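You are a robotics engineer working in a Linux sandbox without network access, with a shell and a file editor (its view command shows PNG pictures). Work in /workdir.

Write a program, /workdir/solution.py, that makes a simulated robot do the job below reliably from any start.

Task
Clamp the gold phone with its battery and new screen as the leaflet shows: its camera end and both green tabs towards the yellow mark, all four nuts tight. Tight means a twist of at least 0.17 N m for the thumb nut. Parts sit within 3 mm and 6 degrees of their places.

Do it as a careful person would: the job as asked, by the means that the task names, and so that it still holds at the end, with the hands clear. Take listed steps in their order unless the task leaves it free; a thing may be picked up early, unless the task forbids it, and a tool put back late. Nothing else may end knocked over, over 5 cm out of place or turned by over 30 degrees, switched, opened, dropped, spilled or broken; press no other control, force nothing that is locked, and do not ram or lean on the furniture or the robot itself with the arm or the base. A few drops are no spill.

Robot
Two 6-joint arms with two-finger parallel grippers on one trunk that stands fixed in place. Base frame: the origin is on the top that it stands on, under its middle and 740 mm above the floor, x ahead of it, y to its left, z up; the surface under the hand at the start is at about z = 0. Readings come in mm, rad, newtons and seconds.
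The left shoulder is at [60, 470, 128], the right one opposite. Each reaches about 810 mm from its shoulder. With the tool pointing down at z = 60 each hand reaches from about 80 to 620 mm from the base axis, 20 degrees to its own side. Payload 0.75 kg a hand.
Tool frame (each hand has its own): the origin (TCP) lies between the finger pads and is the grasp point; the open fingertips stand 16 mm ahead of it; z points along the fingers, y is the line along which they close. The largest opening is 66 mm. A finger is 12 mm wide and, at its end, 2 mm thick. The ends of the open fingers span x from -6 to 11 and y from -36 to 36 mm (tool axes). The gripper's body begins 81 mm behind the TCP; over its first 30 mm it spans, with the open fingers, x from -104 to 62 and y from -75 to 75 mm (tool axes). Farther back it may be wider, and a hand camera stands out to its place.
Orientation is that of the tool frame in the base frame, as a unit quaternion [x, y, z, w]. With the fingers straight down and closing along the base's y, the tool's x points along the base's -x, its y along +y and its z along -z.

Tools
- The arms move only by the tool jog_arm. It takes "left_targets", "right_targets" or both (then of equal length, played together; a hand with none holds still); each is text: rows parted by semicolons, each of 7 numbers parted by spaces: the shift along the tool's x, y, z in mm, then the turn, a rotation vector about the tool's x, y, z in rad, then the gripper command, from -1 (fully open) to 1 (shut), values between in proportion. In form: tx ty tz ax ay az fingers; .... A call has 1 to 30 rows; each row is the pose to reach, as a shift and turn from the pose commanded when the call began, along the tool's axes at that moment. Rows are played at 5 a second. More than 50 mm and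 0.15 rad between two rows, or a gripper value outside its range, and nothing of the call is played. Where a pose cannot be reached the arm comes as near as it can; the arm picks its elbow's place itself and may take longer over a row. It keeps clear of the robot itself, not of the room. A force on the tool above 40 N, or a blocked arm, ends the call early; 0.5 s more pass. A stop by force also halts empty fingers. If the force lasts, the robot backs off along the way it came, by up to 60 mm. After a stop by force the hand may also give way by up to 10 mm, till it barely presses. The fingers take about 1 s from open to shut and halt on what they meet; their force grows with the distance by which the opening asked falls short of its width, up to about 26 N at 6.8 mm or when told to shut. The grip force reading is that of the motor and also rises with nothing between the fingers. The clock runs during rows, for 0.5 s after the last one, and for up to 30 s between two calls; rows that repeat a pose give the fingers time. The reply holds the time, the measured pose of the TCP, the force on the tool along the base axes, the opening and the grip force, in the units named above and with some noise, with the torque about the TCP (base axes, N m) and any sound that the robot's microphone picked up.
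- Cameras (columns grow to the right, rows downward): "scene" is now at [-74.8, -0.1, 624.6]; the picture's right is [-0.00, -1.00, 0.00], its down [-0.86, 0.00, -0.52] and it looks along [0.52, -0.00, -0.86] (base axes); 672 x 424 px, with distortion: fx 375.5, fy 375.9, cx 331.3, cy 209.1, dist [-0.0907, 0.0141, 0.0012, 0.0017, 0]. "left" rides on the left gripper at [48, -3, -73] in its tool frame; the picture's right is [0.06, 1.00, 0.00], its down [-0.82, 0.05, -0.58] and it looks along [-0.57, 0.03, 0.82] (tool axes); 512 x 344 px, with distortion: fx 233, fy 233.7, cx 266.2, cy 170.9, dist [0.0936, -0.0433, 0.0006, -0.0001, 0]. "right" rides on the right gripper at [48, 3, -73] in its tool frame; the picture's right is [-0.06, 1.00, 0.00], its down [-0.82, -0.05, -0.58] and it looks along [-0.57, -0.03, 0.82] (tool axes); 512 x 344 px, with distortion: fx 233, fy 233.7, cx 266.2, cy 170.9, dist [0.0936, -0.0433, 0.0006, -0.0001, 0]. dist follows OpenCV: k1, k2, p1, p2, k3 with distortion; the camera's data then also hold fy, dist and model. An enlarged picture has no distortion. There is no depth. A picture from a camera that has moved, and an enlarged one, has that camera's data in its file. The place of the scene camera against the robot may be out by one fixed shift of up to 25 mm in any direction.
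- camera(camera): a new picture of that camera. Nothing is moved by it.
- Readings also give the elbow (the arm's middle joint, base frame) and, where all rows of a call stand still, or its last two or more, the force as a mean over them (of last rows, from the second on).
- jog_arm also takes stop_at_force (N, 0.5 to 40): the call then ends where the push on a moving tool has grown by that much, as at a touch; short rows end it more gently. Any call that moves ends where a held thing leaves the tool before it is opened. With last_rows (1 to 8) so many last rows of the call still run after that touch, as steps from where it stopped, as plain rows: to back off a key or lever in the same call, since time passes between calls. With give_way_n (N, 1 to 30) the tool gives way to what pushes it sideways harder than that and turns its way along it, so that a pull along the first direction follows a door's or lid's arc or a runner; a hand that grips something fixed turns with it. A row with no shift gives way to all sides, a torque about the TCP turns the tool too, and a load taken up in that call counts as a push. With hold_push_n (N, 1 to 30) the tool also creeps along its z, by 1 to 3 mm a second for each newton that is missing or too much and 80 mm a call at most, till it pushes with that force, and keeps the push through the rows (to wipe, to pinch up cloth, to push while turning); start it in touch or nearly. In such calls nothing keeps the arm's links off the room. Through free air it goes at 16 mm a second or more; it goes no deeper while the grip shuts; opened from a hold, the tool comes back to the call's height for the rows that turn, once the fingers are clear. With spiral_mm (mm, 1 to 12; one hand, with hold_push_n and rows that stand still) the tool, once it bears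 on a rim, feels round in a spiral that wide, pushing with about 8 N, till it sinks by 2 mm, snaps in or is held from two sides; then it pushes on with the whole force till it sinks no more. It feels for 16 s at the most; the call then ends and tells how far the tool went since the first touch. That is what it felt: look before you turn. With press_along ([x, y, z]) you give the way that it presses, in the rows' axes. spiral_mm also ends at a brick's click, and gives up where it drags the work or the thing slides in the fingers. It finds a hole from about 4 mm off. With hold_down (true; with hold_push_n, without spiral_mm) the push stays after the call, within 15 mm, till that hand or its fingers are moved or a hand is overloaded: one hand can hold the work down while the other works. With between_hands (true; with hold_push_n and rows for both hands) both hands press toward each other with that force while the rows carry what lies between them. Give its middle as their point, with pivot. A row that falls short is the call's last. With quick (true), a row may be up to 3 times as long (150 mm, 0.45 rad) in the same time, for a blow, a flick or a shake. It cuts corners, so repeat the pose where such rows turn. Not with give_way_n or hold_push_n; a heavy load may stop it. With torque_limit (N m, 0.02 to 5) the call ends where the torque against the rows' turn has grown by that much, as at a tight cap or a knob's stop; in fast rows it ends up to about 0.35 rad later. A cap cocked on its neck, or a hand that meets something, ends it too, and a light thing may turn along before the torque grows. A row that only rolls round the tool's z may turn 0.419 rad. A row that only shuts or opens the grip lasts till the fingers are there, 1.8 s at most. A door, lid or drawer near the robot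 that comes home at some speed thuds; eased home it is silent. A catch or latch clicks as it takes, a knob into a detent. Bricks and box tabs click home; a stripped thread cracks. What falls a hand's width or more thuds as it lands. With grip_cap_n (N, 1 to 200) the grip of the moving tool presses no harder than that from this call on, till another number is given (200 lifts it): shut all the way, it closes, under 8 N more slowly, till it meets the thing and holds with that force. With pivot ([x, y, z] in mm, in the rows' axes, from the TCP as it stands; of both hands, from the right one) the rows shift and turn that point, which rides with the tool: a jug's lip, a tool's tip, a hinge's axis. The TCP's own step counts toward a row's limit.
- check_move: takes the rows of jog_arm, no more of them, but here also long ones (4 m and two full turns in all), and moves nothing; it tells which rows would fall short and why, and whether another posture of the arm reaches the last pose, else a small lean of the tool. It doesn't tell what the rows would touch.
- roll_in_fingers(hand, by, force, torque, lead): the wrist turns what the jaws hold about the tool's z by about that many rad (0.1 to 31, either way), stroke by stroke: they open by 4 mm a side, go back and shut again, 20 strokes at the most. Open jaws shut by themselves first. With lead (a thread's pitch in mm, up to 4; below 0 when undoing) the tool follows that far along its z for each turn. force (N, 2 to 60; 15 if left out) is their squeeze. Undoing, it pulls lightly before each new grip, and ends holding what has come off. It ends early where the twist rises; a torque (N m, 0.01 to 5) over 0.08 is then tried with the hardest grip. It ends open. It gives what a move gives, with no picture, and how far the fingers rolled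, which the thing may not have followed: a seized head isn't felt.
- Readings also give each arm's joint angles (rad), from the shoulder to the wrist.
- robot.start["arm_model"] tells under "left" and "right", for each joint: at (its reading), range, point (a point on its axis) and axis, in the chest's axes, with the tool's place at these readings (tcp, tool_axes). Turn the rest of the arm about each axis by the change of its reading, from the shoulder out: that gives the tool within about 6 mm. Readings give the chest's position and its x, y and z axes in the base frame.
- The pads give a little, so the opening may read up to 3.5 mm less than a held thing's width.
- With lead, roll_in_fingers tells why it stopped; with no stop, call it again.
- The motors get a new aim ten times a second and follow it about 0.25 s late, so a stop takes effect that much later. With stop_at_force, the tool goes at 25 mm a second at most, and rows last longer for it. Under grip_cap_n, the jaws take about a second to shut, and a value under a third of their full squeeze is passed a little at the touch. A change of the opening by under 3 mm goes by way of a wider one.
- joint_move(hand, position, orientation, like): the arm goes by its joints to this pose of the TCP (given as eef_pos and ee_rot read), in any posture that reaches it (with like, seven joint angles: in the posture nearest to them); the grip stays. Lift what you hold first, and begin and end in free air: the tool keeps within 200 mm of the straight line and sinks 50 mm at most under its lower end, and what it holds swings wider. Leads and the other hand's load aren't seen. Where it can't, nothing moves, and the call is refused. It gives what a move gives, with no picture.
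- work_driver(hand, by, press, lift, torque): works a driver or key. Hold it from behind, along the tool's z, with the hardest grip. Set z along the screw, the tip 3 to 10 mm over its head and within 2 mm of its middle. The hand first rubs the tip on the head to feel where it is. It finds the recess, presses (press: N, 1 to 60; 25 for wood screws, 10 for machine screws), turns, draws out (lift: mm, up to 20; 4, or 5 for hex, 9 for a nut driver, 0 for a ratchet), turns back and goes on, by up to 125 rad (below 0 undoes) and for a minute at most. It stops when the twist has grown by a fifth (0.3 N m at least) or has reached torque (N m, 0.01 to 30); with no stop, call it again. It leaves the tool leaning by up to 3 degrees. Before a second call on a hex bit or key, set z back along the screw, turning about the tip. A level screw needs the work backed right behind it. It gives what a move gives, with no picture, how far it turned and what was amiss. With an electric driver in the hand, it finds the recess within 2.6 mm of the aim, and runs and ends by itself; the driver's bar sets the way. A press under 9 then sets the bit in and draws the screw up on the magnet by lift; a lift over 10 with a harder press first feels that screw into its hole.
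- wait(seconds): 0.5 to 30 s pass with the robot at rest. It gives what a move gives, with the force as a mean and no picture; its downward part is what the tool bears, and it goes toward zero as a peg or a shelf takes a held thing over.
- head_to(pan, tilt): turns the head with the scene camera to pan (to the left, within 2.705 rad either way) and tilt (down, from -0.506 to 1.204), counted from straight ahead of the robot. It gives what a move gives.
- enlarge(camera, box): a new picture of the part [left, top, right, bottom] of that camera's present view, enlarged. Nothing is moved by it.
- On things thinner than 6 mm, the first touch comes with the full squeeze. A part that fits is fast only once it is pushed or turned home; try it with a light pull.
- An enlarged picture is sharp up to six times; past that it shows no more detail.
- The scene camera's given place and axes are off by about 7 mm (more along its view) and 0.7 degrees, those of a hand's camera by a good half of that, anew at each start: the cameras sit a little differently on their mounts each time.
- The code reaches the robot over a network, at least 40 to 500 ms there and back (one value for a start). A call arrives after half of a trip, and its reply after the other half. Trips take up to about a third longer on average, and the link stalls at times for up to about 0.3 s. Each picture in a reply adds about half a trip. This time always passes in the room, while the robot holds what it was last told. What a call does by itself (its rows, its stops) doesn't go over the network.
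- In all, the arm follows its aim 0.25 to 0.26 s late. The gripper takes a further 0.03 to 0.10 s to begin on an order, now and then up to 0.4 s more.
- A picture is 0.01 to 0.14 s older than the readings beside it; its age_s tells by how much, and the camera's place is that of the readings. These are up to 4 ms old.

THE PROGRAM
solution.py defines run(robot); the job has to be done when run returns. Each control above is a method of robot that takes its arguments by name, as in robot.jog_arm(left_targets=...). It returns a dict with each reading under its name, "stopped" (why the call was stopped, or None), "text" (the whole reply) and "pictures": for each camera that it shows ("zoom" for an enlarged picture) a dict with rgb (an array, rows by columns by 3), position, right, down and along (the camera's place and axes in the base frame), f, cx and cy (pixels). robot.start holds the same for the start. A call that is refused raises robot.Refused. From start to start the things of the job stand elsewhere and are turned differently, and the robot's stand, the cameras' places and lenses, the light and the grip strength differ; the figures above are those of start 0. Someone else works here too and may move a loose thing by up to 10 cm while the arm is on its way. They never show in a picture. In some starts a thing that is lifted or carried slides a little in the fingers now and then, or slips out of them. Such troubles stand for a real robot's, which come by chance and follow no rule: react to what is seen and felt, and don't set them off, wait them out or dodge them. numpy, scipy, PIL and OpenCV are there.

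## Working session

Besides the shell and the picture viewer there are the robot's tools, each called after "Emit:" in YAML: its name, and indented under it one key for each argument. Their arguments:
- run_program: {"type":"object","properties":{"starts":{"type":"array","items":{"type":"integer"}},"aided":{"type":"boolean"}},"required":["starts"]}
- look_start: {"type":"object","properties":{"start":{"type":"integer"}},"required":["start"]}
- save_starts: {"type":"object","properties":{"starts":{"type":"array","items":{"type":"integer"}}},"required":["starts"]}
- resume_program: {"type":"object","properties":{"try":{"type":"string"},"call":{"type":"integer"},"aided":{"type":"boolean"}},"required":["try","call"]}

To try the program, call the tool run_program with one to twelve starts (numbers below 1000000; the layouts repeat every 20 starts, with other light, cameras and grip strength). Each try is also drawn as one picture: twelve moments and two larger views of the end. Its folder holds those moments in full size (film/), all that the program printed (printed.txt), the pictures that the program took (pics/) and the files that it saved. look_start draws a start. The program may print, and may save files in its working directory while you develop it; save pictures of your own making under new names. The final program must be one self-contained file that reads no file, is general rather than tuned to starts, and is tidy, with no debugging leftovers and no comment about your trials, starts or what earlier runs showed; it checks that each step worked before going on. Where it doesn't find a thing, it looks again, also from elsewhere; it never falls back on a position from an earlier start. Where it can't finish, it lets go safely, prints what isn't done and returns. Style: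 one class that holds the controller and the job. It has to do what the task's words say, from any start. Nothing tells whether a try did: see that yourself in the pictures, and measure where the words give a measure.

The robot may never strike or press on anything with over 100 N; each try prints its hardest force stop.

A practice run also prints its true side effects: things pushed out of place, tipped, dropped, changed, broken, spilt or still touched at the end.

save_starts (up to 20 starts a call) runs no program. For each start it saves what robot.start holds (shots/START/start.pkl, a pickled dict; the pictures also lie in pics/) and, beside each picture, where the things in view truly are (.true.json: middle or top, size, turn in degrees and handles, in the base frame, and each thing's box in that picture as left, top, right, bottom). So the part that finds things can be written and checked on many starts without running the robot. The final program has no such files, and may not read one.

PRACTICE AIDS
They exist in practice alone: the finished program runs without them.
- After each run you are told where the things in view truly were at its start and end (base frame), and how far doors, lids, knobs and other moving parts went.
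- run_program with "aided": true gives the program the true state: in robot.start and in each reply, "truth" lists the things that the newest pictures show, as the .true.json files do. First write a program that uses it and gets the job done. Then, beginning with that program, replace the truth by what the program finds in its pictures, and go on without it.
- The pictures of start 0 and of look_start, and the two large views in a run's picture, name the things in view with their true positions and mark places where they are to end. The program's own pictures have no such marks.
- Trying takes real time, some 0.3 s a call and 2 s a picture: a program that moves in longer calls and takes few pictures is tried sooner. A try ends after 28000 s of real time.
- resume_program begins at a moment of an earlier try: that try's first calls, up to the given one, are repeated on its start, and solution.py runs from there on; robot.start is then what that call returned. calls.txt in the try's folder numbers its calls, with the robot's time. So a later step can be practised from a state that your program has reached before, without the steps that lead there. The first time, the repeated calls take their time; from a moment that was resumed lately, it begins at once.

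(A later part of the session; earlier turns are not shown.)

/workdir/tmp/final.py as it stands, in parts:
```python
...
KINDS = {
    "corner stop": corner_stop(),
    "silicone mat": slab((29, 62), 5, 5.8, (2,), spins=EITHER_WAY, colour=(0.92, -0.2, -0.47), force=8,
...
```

```bash
cd /workdir && cat runs/018_start5/dev.txt | cut -c1-600; sed -n '2,200p' runs/018_start0/dev.txt | grep -v "fingers\|settle" | cut -c1-125 | sed 's/corner stop/stop/' | tail -n +22
```

```text
[0 0s 0.0m] /workdir/runs/018_start5 [394.5, -468.9, 201.8]
[26 4s 0.8m] SURVEY 20
[40 64s 1.7m] CAL left True 8 [-0.01  0.41 -0.12 -3.45 -1.47 -1.19] [-4.9  2.   0.1 -0.2 -0.2  0.1] [384.62  59.04  -0.55]
[57 114s 2.7m] CAL right True 15 [-0.26 -0.07 -0.48  1.3  -1.18  1.25] [-2.4 -1.6  1.6 -0.1 -0.3  0.1] [376.29  52.55   0.36]
[57 114s 2.8m] PLAN 16 thumb nut left cost 0.0 at [259.  81.  10.] tilt 0 lean 0 0 seat
[61 129s 3.0m]   sight thumb nut score 0.76 n 52 [ 1.6 -0.1 -0.8  1.1 -0.6 -0. ]
[63 134s 3.1m]   settle True 1 miss [-0.11  0.9  -0.16] trim [0. 0. 0.]
[64 135s 3.1m]   fingers 0 gap 24.1 force 18.8
[67 143s 3.3m]   sight thumb nut score 0.63 n 44 [-0.1  0.2  0.2  0.  -0.5  0. ]
[68 143s 3.4m]   clamp [-0.2 -0.  -0.1 -0.1  0.  -0. ]
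[71 150s 3.5m]   settle True 3 miss [0.21 0.2  0.58] trim [0.79 0.38 1.18]
[72 152s 3.6m]   sink True 6.1 miss [0.3  0.11 0.3 ] F [3.6, -4.4, -0.8]
[73 152s 3.6m]   sight thumb nut score 0.74 n 52 [ 0.2 -0.1  0.1 -0.3  0.6 -0. ]
[73 152s 3.6m] NUT [-51.92 -30.05  78.88] [0.   0.01 1.  ]
[77 162s 3.9m]   settle True 4 miss [0.06 0.21 1.44] trim [0.43 0.32 2.45]
[78 164s 3.9m]   sink True 6.1 miss [0.2  0.65 1.69] F [-1.8, 2.6, -1.7]
[79 164s 3.9m]   sight thumb nut score 0.76 n 53 [-0.   0.   0.  -0.  -0.2 -0. ]
[79 164s 3.9m] NUT [-52.04 -29.47  80.26] [0.01 0.   1.  ]
[80 192s 4.7m]    TEXT ['fingers rolled: 6.004', 'strokes: 4']
[81 192s 4.8m]   sight thumb nut score 0.8 n 57 [ 0.2 -0.3 -1.9  0.3 -0.3 -0. ]
[81 192s 4.8m] NUT [-51.89 -29.8   78.38] [-0. -0.  1.] tool [-50.9  -28.34  97.3 ] [ 1.01  0.61  1.1   0.06  1.45 -1.88] 38.2
[82 259s 6.0m]    TEXT ['fingers rolled: 0.75', 'strokes: 4']
[83 259s 6.0m]   sight thumb nut score 0.74 n 53 [-0.1  0.2 -0.5 -0.4  0.3  0. ]
[83 259s 6.0m] NUT [-52.01 -29.65  77.91] [0.01 0.   1.  ] tool [-55.52 -31.88  76.81] [ 1.03  0.64  1.12  0.04  1.42 -3.06] 65.9
STOPPED 84 the grip shut on nothing
[84 307s 6.9m]    TEXT ['fingers rolled: 0.0', 'strokes: 0', 'stopped: the grip shut on nothing']
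[85 307s 6.9m]   sight thumb nut score 0.86 n 48 [-0.1 -0.1 -0.1 -0.1 -0.2  0. ]
[85 307s 6.9m] NUT [-52.15 -29.79  77.79] [0.   0.01 1.  ] tool [-52.44 -29.88  59.08] [ 1.02  0.66  1.14  0.06  1.39 -3.06] 13.7
[85 307s 6.9m] END
[103 224s 5.3m] PLAN 2 stop left cost 0.06 at [170.  96.  -0.] tilt 1 lean 1 0 seat
[107 238s 5.6m]   sight stop score 0.86 n 133 [-0.4 -2.3  2.5 -0.8  0.6  0.2]
[114 256s 5.9m]   sight stop score 0.87 n 125 [-0.6  0.2  0.2 -0.2 -0.3  0.1]
[115 256s 6.0m]   clamp [-0.3  0.3 -0.1  0.   0.1  0. ]
[119 266s 6.2m]   sink True 6.9 miss [ 0.39 -0.44 -0.07] F [-1.1, 0.3, -1.2]
[120 266s 6.2m]   sight stop score 0.87 n 126 [ 0.  0. -0. -0. -0.  0.]
[121 268s 6.3m]   sink True -1.0 miss [ 0.36 -0.42  1.56] F [1.4, -1.7, 4.6]
[124 272s 6.4m]   sight stop score 0.78 n 126 [ 0.3 -0.4  1.   0.2  0.2 -0.3]
[124 272s 6.5m] PLAN 3 stop right cost 3.05 at [ 328. -231.   10.] tilt 1 lean 1 0 [130. -40.  -0.]
[128 287s 6.7m]   sight stop score 0.85 n 123 [ 1.7 -0.8 -0.4  0.1 -0.3  0.2]
[134 301s 7.0m]   sight stop score 0.74 n 118 [ 0.6  0.2  0.3  0.1  0.8 -0.2]
[138 309s 7.1m] PLAN 3 stop left cost 0.02 at [130. -40.  -0.] tilt 0 lean 0 0 seat
[142 324s 7.4m]   sight stop score 0.88 n 109 [ 0.8 -2.3  3.3 -0.5  0.3 -0.4]
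[149 340s 7.7m]   sight stop score 0.73 n 78 [-0.6 -0.1 -0.3 -0.1 -0.3 -0.1]
[150 340s 7.8m]   clamp [-0.5  0.  -0.1  0.   0.1 -0. ]
[154 350s 8.0m]   sink True 6.9 miss [ 0.46 -0.67  0.41] F [0.7, -1.5, -0.2]
[155 350s 8.0m]   sight stop score 0.78 n 84 [-0.  -0.   0.1 -0.  -0.  -0. ]
[156 353s 8.1m]   sink True -1.0 miss [ 0.72 -0.64  1.74] F [-0.6, 1.0, 2.6]
[159 356s 8.2m]   sight stop score 0.86 n 115 [ 0.5 -0.5  1.3 -0.6  0.2 -0.1]
[159 356s 8.2m] PLAN 4 silicone mat left cost 0.09 at [278. 407.  18.] tilt 0 lean 0 0 seat
[161 361s 8.3m]   sight silicone mat score 0.94 n 87 [-1.   1.8 -1.9 -0.2  0.1  0.1]
[168 377s 8.7m]   sight silicone mat score 0.92 n 77 [-0.5  0.  -0.2  0.1  0.5 -0.1]
[169 377s 8.7m]   clamp [ 0.4  0.  -0.1 -0.   0.2  0.1]
[174 390s 9.0m]   sink True 23.0 miss [ 0.65 -1.08 -0.45] F [2.4, -3.9, -0.3]
[175 390s 9.0m]   sight silicone mat score 0.92 n 64 [ 0.1 -0.   0.1  0.   1.9  0. ]
[176 392s 9.1m]   sink True 16.33 miss [-0.31  0.96 -0.87] F [-3.0, 3.4, -1.7]
[177 394s 9.1m]   sink True 9.67 miss [-0.83  0.64  1.31] F [-3.4, 5.7, -1.0]
[178 396s 9.2m]   sink True 3.0 miss [-0.38  0.44  1.34] F [-3.1, 4.6, -1.1]
[181 400s 9.3m]   sight silicone mat score 0.92 n 72 [-0.1  0.1 -0.2 -0.2 -0.1 -0.1]
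[181 400s 9.3m] PLAN 5 gold phone left cost 0.03 at [278. 253.  18.] tilt 0 lean 0 0 seat
[183 405s 9.4m]   sight gold phone score 0.91 n 191 [ 0.1  0.5 -1.7  0.3 -0.   0.1]
[189 418s 9.7m]   sight gold phone score 0.83 n 165 [-0.6  0.1  0.   0.2 -0.1  0.1]
[190 418s 9.7m]   clamp [ 0.4 -0.1  0.  -0.1  0.2  0. ]
[195 431s 10.0m]   sink True 18.0 miss [-0.18 -0.35  1.61] F [-0.6, 1.0, -0.8]
[196 431s 10.0m]   sight gold phone score 0.83 n 165 [-0.1  0.   0.  -0.  -0.6  0. ]
[197 433s 10.1m]   sink True 11.67 miss [ 0.15 -0.01  0.91] F [0.6, 0.4, -1.0]
[198 435s 10.3m]   sink True 5.33 miss [-0.43  0.44 -1.92] F [3.4, -5.2, 0.5]
[199 437s 10.4m]   sink True -1.0 miss [-0.47 -0.62  1.04] F [0.6, 0.0, -0.6]
[202 441s 10.5m]   sight gold phone score 0.87 n 169 [-0.4 -0.4  0.8 -0.1 -0.2  0.2]
[202 441s 10.5m] SETBACK in plan no battery is found within reach
[205 450s 10.6m] SURVEY 20
[205 450s 10.7m] SETBACK in plan no battery is found within reach
[206 450s 10.7m] SURVEY 20
[206 450s 10.7m] PLAN 7 new screen left cost 0.17 at [467. 253.  18.] tilt 0 lean 0 0 seat
[208 458s 10.8m]   sight new screen score 0.96 n 177 [ 0.8  2.4 -2.5  0.3  0.3  0.1]
[214 470s 11.0m]   sight new screen score 0.93 n 164 [0.4 0.  0.1 0.  0.1 0.1]
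[215 470s 11.1m]   clamp [ 0.4 -0.6 -0.1 -0.1  0.2  0. ]
[219 481s 11.2m]   sink False 10.0 miss [ 0.83 -0.94  2.65] F [-1.2, 0.4, -1.1]
[220 481s 11.3m]   sight new screen score 0.97 n 165 [ 0.   0.  -0.1 -0.   0.3 -0. ]
[226 494s 11.6m]   sink True 10.0 miss [-0.51  0.75 -0.99] F [-1.3, 2.6, -2.3]
[227 494s 11.6m]   sight new screen score 0.96 n 165 [-0. -0.  0. -0. -0. -0.]
[228 496s 11.6m]   sink True 1.0 miss [-0.52  0.53  1.06] F [-2.7, 4.8, -1.2]
[231 500s 11.7m]   sight new screen score 0.96 n 169 [-0.7  0.1  1.2 -0.   0.1  0.2]
[231 500s 11.7m] PLAN 8 foam pad left cost 0.07 at [373. 407.  18.] tilt 0 lean 0 0 seat
[233 506s 11.8m]   sight foam pad score 0.72 n 68 [-0.5 -1.  -2.8  0.1  0.2 -0.1]
[240 522s 12.1m]   sight foam pad score 0.83 n 75 [ 2.  -0.   0.  -0.3  0.8 -0.1]
[241 522s 12.1m]   clamp [ 0.1 -0.1 -0.2 -0.1  0.2  0.1]
[246 535s 12.4m]   sink True 7.0 miss [-0.01 -0.47  0.37] F [0.9, -0.8, -0.3]
[247 535s 12.4m]   sight foam pad score 0.86 n 79 [-0.2  0.  -0.3 -0.   1.2 -0.1]
[248 537s 12.6m]   sink True -1.0 miss [ 0.2  -0.56  0.83] F [-1.9, 1.8, -1.3]
[251 541s 12.7m]   sight foam pad score 0.93 n 79 [ 0.2  0.8  0.3 -0.  -0.1  0. ]
[251 541s 12.7m] PLAN 9 pressure plate left cost 0.12 at [528. 477.   8.] tilt 9 lean 9 0 seat
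[253 547s 12.8m]   sight pressure plate score 0.87 n 163 [-4.5  1.9 -0.7  0.1  0.5 -0. ]
[261 566s 13.1m]   sight pressure plate score 0.83 n 131 [-0.8  0.1 -0.4 -0.   0.  -0.1]
[262 566s 13.1m]   clamp [-0.1 -0.6 -0.2 -0.1  0.2 -0. ]
[267 579s 13.4m]   sink False -1.0 miss [-0.73 -0.36  2.8 ] F [-1.0, 2.4, -2.5]
[268 579s 13.4m]   sight pressure plate score 0.87 n 137 [-0.   0.  -0.   0.  -0.1 -0. ]
[274 593s 13.7m]   sink True -1.0 miss [-0.21  0.22  2.11] F [-4.1, 6.6, -3.5]
[275 593s 13.7m]   sight pressure plate score 0.8 n 126 [ 0.  -0.  -0.  -0.   0.1  0. ]
[278 597s 13.8m]   sight pressure plate score 0.86 n 133 [-0.2  0.4  0.4 -0.2  0.3  0. ]
[278 597s 13.8m] END
```

```bash
cd /workdir && ls && wc -l src/*.py && cat build.sh && cat src/a_core.py src/b_shapes.py
```

```text
build.sh
dev.py
exp_head.py
mont.py
pics
runs
shots
solution.py
src
start0
sub.py
tmp
vis0.py
  162 src/a_core.py
  166 src/b_shapes.py
  143 src/c_parts.py
  243 src/d_pictures.py
  311 src/e_control.py
   20 src/exp1.py
   20 src/exp2.py
   15 src/exp3.py
   11 src/exp4.py
   30 src/exp5.py
   96 src/f_survey.py
  102 src/g_plan.py
  188 src/h_job.py
    1 src/keys.py
   65 src/wrap.py
 1573 total
#!/bin/bash
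cd /workdir; cat src/[a-h]_*.py > tmp/final.py
if [ $# = 0 ]; then cp tmp/final.py solution.py; else cat tmp/final.py src/wrap.py "$@" > solution.py; fi
python3 -c "compile(open('solution.py').read(),'solution.py','exec')"
"""Assemble the screen clamp round the gold phone, step by step as its leaflet shows.

Lengths are in mm and angles in rad. Poses are 4x4 matrices in the work frame: its origin is on
the table under the middle of the clamp, y points to the yellow mark and z up. Things are located
by fitting their edges to pictures; the same fits on the clamp calibrate the arms.
"""
from functools import lru_cache, partial
from itertools import product
from types import SimpleNamespace as Record

import cv2
import numpy as np
from scipy.optimize import least_squares
from scipy.spatial import ConvexHull
from scipy.spatial.transform import Rotation

# ---------------------------------------------------------------- poses

DEG = np.pi / 180
UP = np.array([0.0, 0.0, 1.0])


def rot_x(a):
    c, s = np.cos(a), np.sin(a)
    return np.array([[1, 0, 0], [0, c, -s], [0, s, c]])


def rot_y(a):
    c, s = np.cos(a), np.sin(a)
    return np.array([[c, 0, s], [0, 1, 0], [-s, 0, c]])


def rot_z(a):
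    c, s = np.cos(a), np.sin(a)
    return np.array([[c, -s, 0], [s, c, 0], [0, 0, 1]])


def rot(vector):
    return Rotation.from_rotvec(vector).as_matrix()


def rotvec(matrix):
    return Rotation.from_matrix(matrix).as_rotvec()


def pose(place=(0, 0, 0), turn=np.eye(3)):
    result = np.eye(4)
    result[:3, :3], result[:3, 3] = turn, place
    return result


def inverse(T):
    return pose(-T[:3, :3].T @ T[:3, 3], T[:3, :3].T)


def apply(T, points):
    return np.asarray(points, float) @ T[:3, :3].T + T[:3, 3]


def twist(x):
    return pose(x[:3], rot(x[3:]))


def untwist(T):
    return np.r_[T[:3, 3], rotvec(T[:3, :3])]


def deviation(T, other, axes=np.eye(3)):
    """The shift and turn from one pose to the other, along and about these axes."""
    return np.r_[(other[:3, 3] - T[:3, 3]) @ axes, rotvec(other[:3, :3] @ T[:3, :3].T) @ axes]


def displaced(T, change, axes=np.eye(3)):
    return pose(T[:3, 3] + axes @ change[:3], rot(axes @ change[3:]) @ T[:3, :3])


def raised(T, height):
    return pose((0, 0, height)) @ T


def backed(T, distance):
    return T @ pose((0, 0, -distance))


def unit(vector):
    return vector / (np.linalg.norm(vector, axis=-1, keepdims=True) + 1e-12)


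def angle_between(a, b):
    return np.arccos(np.clip(unit(a) @ unit(b), -1, 1))


def swing(a, b):
    """The smallest rotation that takes direction a to direction b."""
    return rot(unit(np.cross(a, b)) * angle_between(a, b))


def pointing_down(yaw=0.0, lean=0.0):
    """A tool orientation, leaning about the line along which the fingers close."""
    return rot_z(yaw) @ rot_y(lean + np.pi)


def turns(count):
    return [rot_z(2 * np.pi * k / count) for k in range(count)]


# ---------------------------------------------------------------- the arms

HANDS = ("left", "right")
SIDE = {"left": -1, "right": 1}
SHOULDER = {"left": np.array([60.0, 470.0, 128.0]), "right": np.array([60.0, -470.0, 128.0])}
UPPER_ARM, FOREARM, HAND_LENGTH = np.array([59.55, 0.0, 300.0]), 300.0, 199.8
ELBOW_STRAIGHT = np.arctan2(UPPER_ARM[0], UPPER_ARM[2])
JOINT_LOW = np.array([-2.9, -1.7, ELBOW_STRAIGHT + 0.13, -2.0, 0.25, -2.9])
JOINT_HIGH = np.array([2.9, 1.15, 2.95, 2.0, 2.12, 2.9])
TIP, MAX_GAP = 16.0, 66.0
CAMERA_MOUNT = {"left": pose((47.7, -2.9, -73.0), rot((-0.4905, -0.4615, 1.4596))),
                "right": pose((47.7, 2.8, -73.8), rot((-0.4692, -0.4980, 1.5743)))}


def forward(hand, q):
    """The tool's pose in the base frame at these joint angles."""
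    s = SIDE[hand]
    upper = rot_z(s * q[0]) @ rot_y(q[1])
    fore = upper @ rot_y(q[2])
    tool = fore @ rot_z(s * q[3]) @ rot_y(q[4]) @ rot_z(s * q[5])
    return pose(SHOULDER[hand] + upper @ UPPER_ARM + fore[:, 2] * FOREARM + tool[:, 2] * HAND_LENGTH, tool)


def solve_joints(hand, T):
    """Joint angles with the elbow up for a tool pose in the base frame; None if out of reach."""
    s = SIDE[hand]
    wrist = T[:3, 3] - T[:3, 2] * HAND_LENGTH - SHOULDER[hand]
    upper = np.linalg.norm(UPPER_ARM)
    cosine = (wrist @ wrist - upper ** 2 - FOREARM ** 2) / (2 * upper * FOREARM)
    if abs(cosine) > 1:
        return None
    bend, heading = np.arccos(cosine), np.arctan2(wrist[1], wrist[0])
    shoulder = (np.arctan2(np.hypot(*wrist[:2]), wrist[2]) - ELBOW_STRAIGHT
                - np.arctan2(FOREARM * np.sin(bend), upper + FOREARM * cosine))
    elbow = bend + ELBOW_STRAIGHT
    M = (rot_z(heading) @ rot_y(shoulder + elbow)).T @ T[:3, :3]
    return np.array([s * heading, shoulder, elbow, s * np.arctan2(M[1, 2], M[0, 2]),
                     np.arccos(np.clip(M[2, 2], -1, 1)), s * np.arctan2(M[2, 1], -M[2, 0])])


def within_reach(hand, T, reach=598.0):
    """The pose, drawn level towards the shoulder as far as it takes to reach it."""
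    wrist = T[:3, 3] - T[:3, 2] * HAND_LENGTH - SHOULDER[hand]
    excess = np.hypot(*wrist[:2]) - np.sqrt(max(reach ** 2 - wrist[2] ** 2, 0))
    return pose(-max(excess, 0) * unit(wrist * (1, 1, 0))) @ T


def sag_and_play(q):
    """How far each joint sags under the arm's weight, and how far it trails a command that moves."""
    pitch = q[1] + q[2]
    elbow = 3.67 * np.sin(pitch) + 0.8 * (np.sin(pitch) * np.cos(q[4]) + np.cos(pitch) * np.sin(q[4]) * np.cos(q[3]))
    shoulder = elbow + 6.78 * np.sin(q[1] + ELBOW_STRAIGHT)
    return (np.array([0, 2.55 * shoulder, 2.8 * elbow, 0, 0, 0]) * 1e-3,
            np.array([6, 3 + 1.3 * abs(shoulder), 9.5, 4, 3, 7]) * 1e-3)


# ---------------------------------------------------------------- shapes
# An edge sample is a row: point, tangent, the normals of its two faces (the second one points
# out of the outline) and its polarity (1: brighter inside the outline, -1: darker, 0: either).
# A solid is convex: rows of face normal and offset, negative inside.

def rectangle(a, b, radius=0.0, centre=(0, 0)):
    steps = np.linspace(0, 1, 4) if radius else [0]
    return np.array([(sx * (a - radius) + radius * np.cos((k + t) * np.pi / 2),
                      sy * (b - radius) + radius * np.sin((k + t) * np.pi / 2))
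                     for k, (sx, sy) in enumerate(((1, 1), (-1, 1), (-1, -1), (1, -1)))
                     for t in steps]) + centre


def circle(radius, centre=(0, 0), count=24):
    t = np.arange(count) * 2 * np.pi / count
    return radius / np.cos(np.pi / count) * np.c_[np.cos(t), np.sin(t)] + centre


def line(a, b, face, outward, step, polarity=0):
    a, b = np.array(a, float), np.array(b, float)
    count = max(1, round(np.linalg.norm(b - a) / step))
    return [[*(a + (b - a) * (i + 0.5) / count), *unit(b - a), *face, *outward, polarity]
            for i in range(count)]


def rim(outline, z, up, step=np.inf, polarity=0, flat=False):
    """Edge samples round a level outline: a face's border or, if flat, a pattern on a face."""
    rows = []
    for a, b in zip(outline, np.roll(outline, -1, 0)):
        outward = unit(np.array([b[1] - a[1], a[0] - b[0], 0.0])) * (0.05 if flat else 1)
        rows += line((*a, z), (*b, z), (0, 0, up), outward, step, polarity)
    return rows


def uprights(outline, z0, z1, step):
    rows = []
    for before, corner, after in zip(np.roll(outline, 1, 0), outline, np.roll(outline, -1, 0)):
        faces = [unit(np.array([d[1], -d[0], 0.0])) for d in (corner - before, after - corner)]
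        rows += line((*corner, z0), (*corner, z1), *faces, step)
    return rows


def prism(outline, z0, z1):
    return np.array([(*p, z) for p in outline for z in (z0, z1)])


def post(radius, z0, z1, centre=(0, 0)):
    return prism(circle(radius * 0.97, centre, 10), z0, z1)


def block(xs, ys, zs):
    return np.array(list(product(xs, ys, zs)), float)


def wire_frame(corners, step):
    """Points along the edges of a convex hull."""
    hull = ConvexHull(corners)
    points = [corners]
    for i, k in product(range(len(hull.simplices)), range(3)):
        other = hull.neighbors[i, k]
        if other > i and hull.equations[i, :3] @ hull.equations[other, :3] < 0.999:
            a, b = corners[np.delete(hull.simplices[i], k)]
            points.append(np.linspace(a, b, int(np.linalg.norm(b - a) / step) + 2)[1:-1])
    return np.vstack(points)


def make_shape(lumps, edges=(), tubes=(), spots=(), step=6, **more):
    """lumps: the corners of its convex pieces; tubes: its round walls; spots: marks that tell its
    sides apart, each a point, a plain point on the same face, the face's way up and a colour."""
    points = np.vstack([wire_frame(lump, step) for lump in lumps])
    return Record(solids=[np.unique(ConvexHull(lump).equations.round(5), axis=0) for lump in lumps],
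                  points=points, middle=(points.min(0) + points.max(0)) / 2,
                  edges=np.array(edges).reshape(-1, 13), tubes=tubes, spots=spots, **more)


def body(shape, T=np.eye(4)):
    """A shape's room when it stands at this pose."""
    points = apply(T, shape.points)
    normals = [solid[:, :3] @ T[:3, :3].T for solid in shape.solids]
    return Record(points=points, low=points.min(0), high=points.max(0),
                  solids=[np.c_[n, solid[:, 3] - n @ T[:3, 3]] for n, solid in zip(normals, shape.solids)])


def clearance(moving, others, enough):
    """The least distance between one body and the others, as far as it is less than enough."""
    least = enough
    for other in others:
        if (moving.low < other.high + least).all() and (other.low < moving.high + least).all():
            for a, b in ((moving, other), (other, moving)):
                near = a.points[((a.points > b.low - enough) & (a.points < b.high + enough)).all(1)]
                for solid in b.solids if len(near) else ():
                    least = min(least, (near @ solid[:, :3].T + solid[:, 3]).max(1).min())
    return least


def passage(points, ways, solid, grow=0.0):
    """Where the lines from the points along the ways enter and leave a solid, in lengths of the way."""
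    rate = ways @ solid[:, :3].T + 1e-9
    t = (grow - points @ solid[:, :3].T - solid[:, 3]) / rate
    return np.where(rate < 0, t, -np.inf).max(1), np.where(rate > 0, t, np.inf).min(1)


def height_above(points, bodies):
    """How far the points can sink together before one of them meets the table or a body."""
    least = points[:, 2].min()
    for other in bodies:
        if (points.min(0) < other.high)[:2].all() and (other.low < points.max(0))[:2].all():
            for solid in other.solids:
                enter, leave = passage(points, -UP, solid, -0.5)
                least = min(least, enter[enter < leave].min(initial=np.inf) - 0.5)
    return least


def finger_corner(gap, side, front, outer, height):
    return np.array([8.2 + 0.22 * height if front else -2 - 0.36 * height,
                     side * (gap / 2 + (1.75 + 0.38 * height if outer else 0.2 + 0.1 * height)), TIP - height])


@lru_cache(None)
def fingers(gap):
    lumps, edges = [], []
    for side in (1, -1):
        corner = partial(finger_corner, gap, side)
        lumps.append(np.array([corner(*which) for which in product((0, 1), (0, 1), (0, 68))]))
        root = ((20, 52), (27, 58.5), (29, 65), (22, 97), (-28, 97), (-28, 66), (-22, 52))
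        lumps.append(np.array([(x, side * (gap / 2 + y), TIP - h) for x, h in root for y in (4, 2 + 0.39 * h)]))
        edges += line(corner(1, 1, 1), corner(1, 1, 22), (1, 0, 0), (0, side, 0.38), 1, -1)
        edges += line(corner(0, 0, 1), corner(0, 0, 22), (0, -side, 0), (-1, 0, 0.36), 1, -1)
        edges += line(corner(0, 0, 0), corner(1, 0, 0), (0, -side, 0), UP, 1, -1)
    return make_shape(lumps, edges, step=4)


PALM = make_shape([block((-30, 36), (-75, 75), (-111, -72)), block((-38, 38), (-42, 42), (-230, -111)),
                   block((-106, -38), (-24, 24), (-125, -82)), block((30, 66), (-16, 16), (-100, -61))], step=12)

DARK, GREEN, YELLOW = (-0.58, -0.58, -0.58), (-0.7, 1.0, -0.3), (0.5, 0.5, -1.0)
TABLE_BLUE = (-0.27, 0.21, -0.19)
QUARTERS = ((-1, -1), (1, -1), (1, 1), (-1, 1))
RISER, PLATE_TOP, PIN_TOP, COLLAR_TOP, STUD_TOP = 8.0, 20.0, 31.9, 52.6, 82.7
STUDS = [(52.0 * u, 30.0 * v) for u, v in QUARTERS]


def clamp_shape():
    outline = rectangle(75, 100, 8)
    lumps, tubes = [prism(outline, 8, PLATE_TOP - 0.4)], []
    edges = rim(outline, 18.8, 1, 4, -1) + rim(outline, 9.1, -1, 4, -1)
    edges += rim(rectangle(14.2, 6.2, 0, (0, 89)), PLATE_TOP, 1, 2, 1, True)
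    for stud, (u, v) in zip(STUDS, QUARTERS):
        lumps += [post(7, PLATE_TOP, COLLAR_TOP, stud), post(3, COLLAR_TOP, STUD_TOP - 0.5, stud)]
        tubes += [(*stud, 7, PLATE_TOP, COLLAR_TOP), (*stud, 3, COLLAR_TOP, STUD_TOP - 1)]
        edges += rim(circle(7, stud, 14), COLLAR_TOP, 1) + rim(circle(2, stud, 8), STUD_TOP, 1)
        for pin in ((34.9 * u, 54.4 * v), (21.4 * u, 67.9 * v)):
            lumps.append(post(2.4, PLATE_TOP, PIN_TOP - 0.5, pin))
            edges += rim(circle(1.6, pin, 8), PIN_TOP, 1, polarity=1)
    return make_shape(lumps, edges, tubes, [((0, 89, PLATE_TOP), (0, -89, PLATE_TOP), 1, YELLOW)])


CLAMP = clamp_shape()
BOARD = make_shape([prism(rectangle(144.6, 413.5), 0, 8)], rim(rectangle(144.6, 413.5), 8, 1, 10, 1), step=10)
LEAFLET_SHEET = rectangle(210.4, 150.5, 0, (0, 150.5))
LEAFLET = make_shape([prism(LEAFLET_SHEET, -6, 0)], rim(LEAFLET_SHEET, 0, 1, 8), step=15)
TRUNK = [make_shape([post(62, 0, 20), np.vstack([post(45, 20, 60), post(25, 330, 340, (-50, 0))])], step=20)] + [
    make_shape([post(115, 0, 25, SHOULDER[hand][:2]), post(85, 25, 190, SHOULDER[hand][:2])], step=20)
    for hand in HANDS]
```

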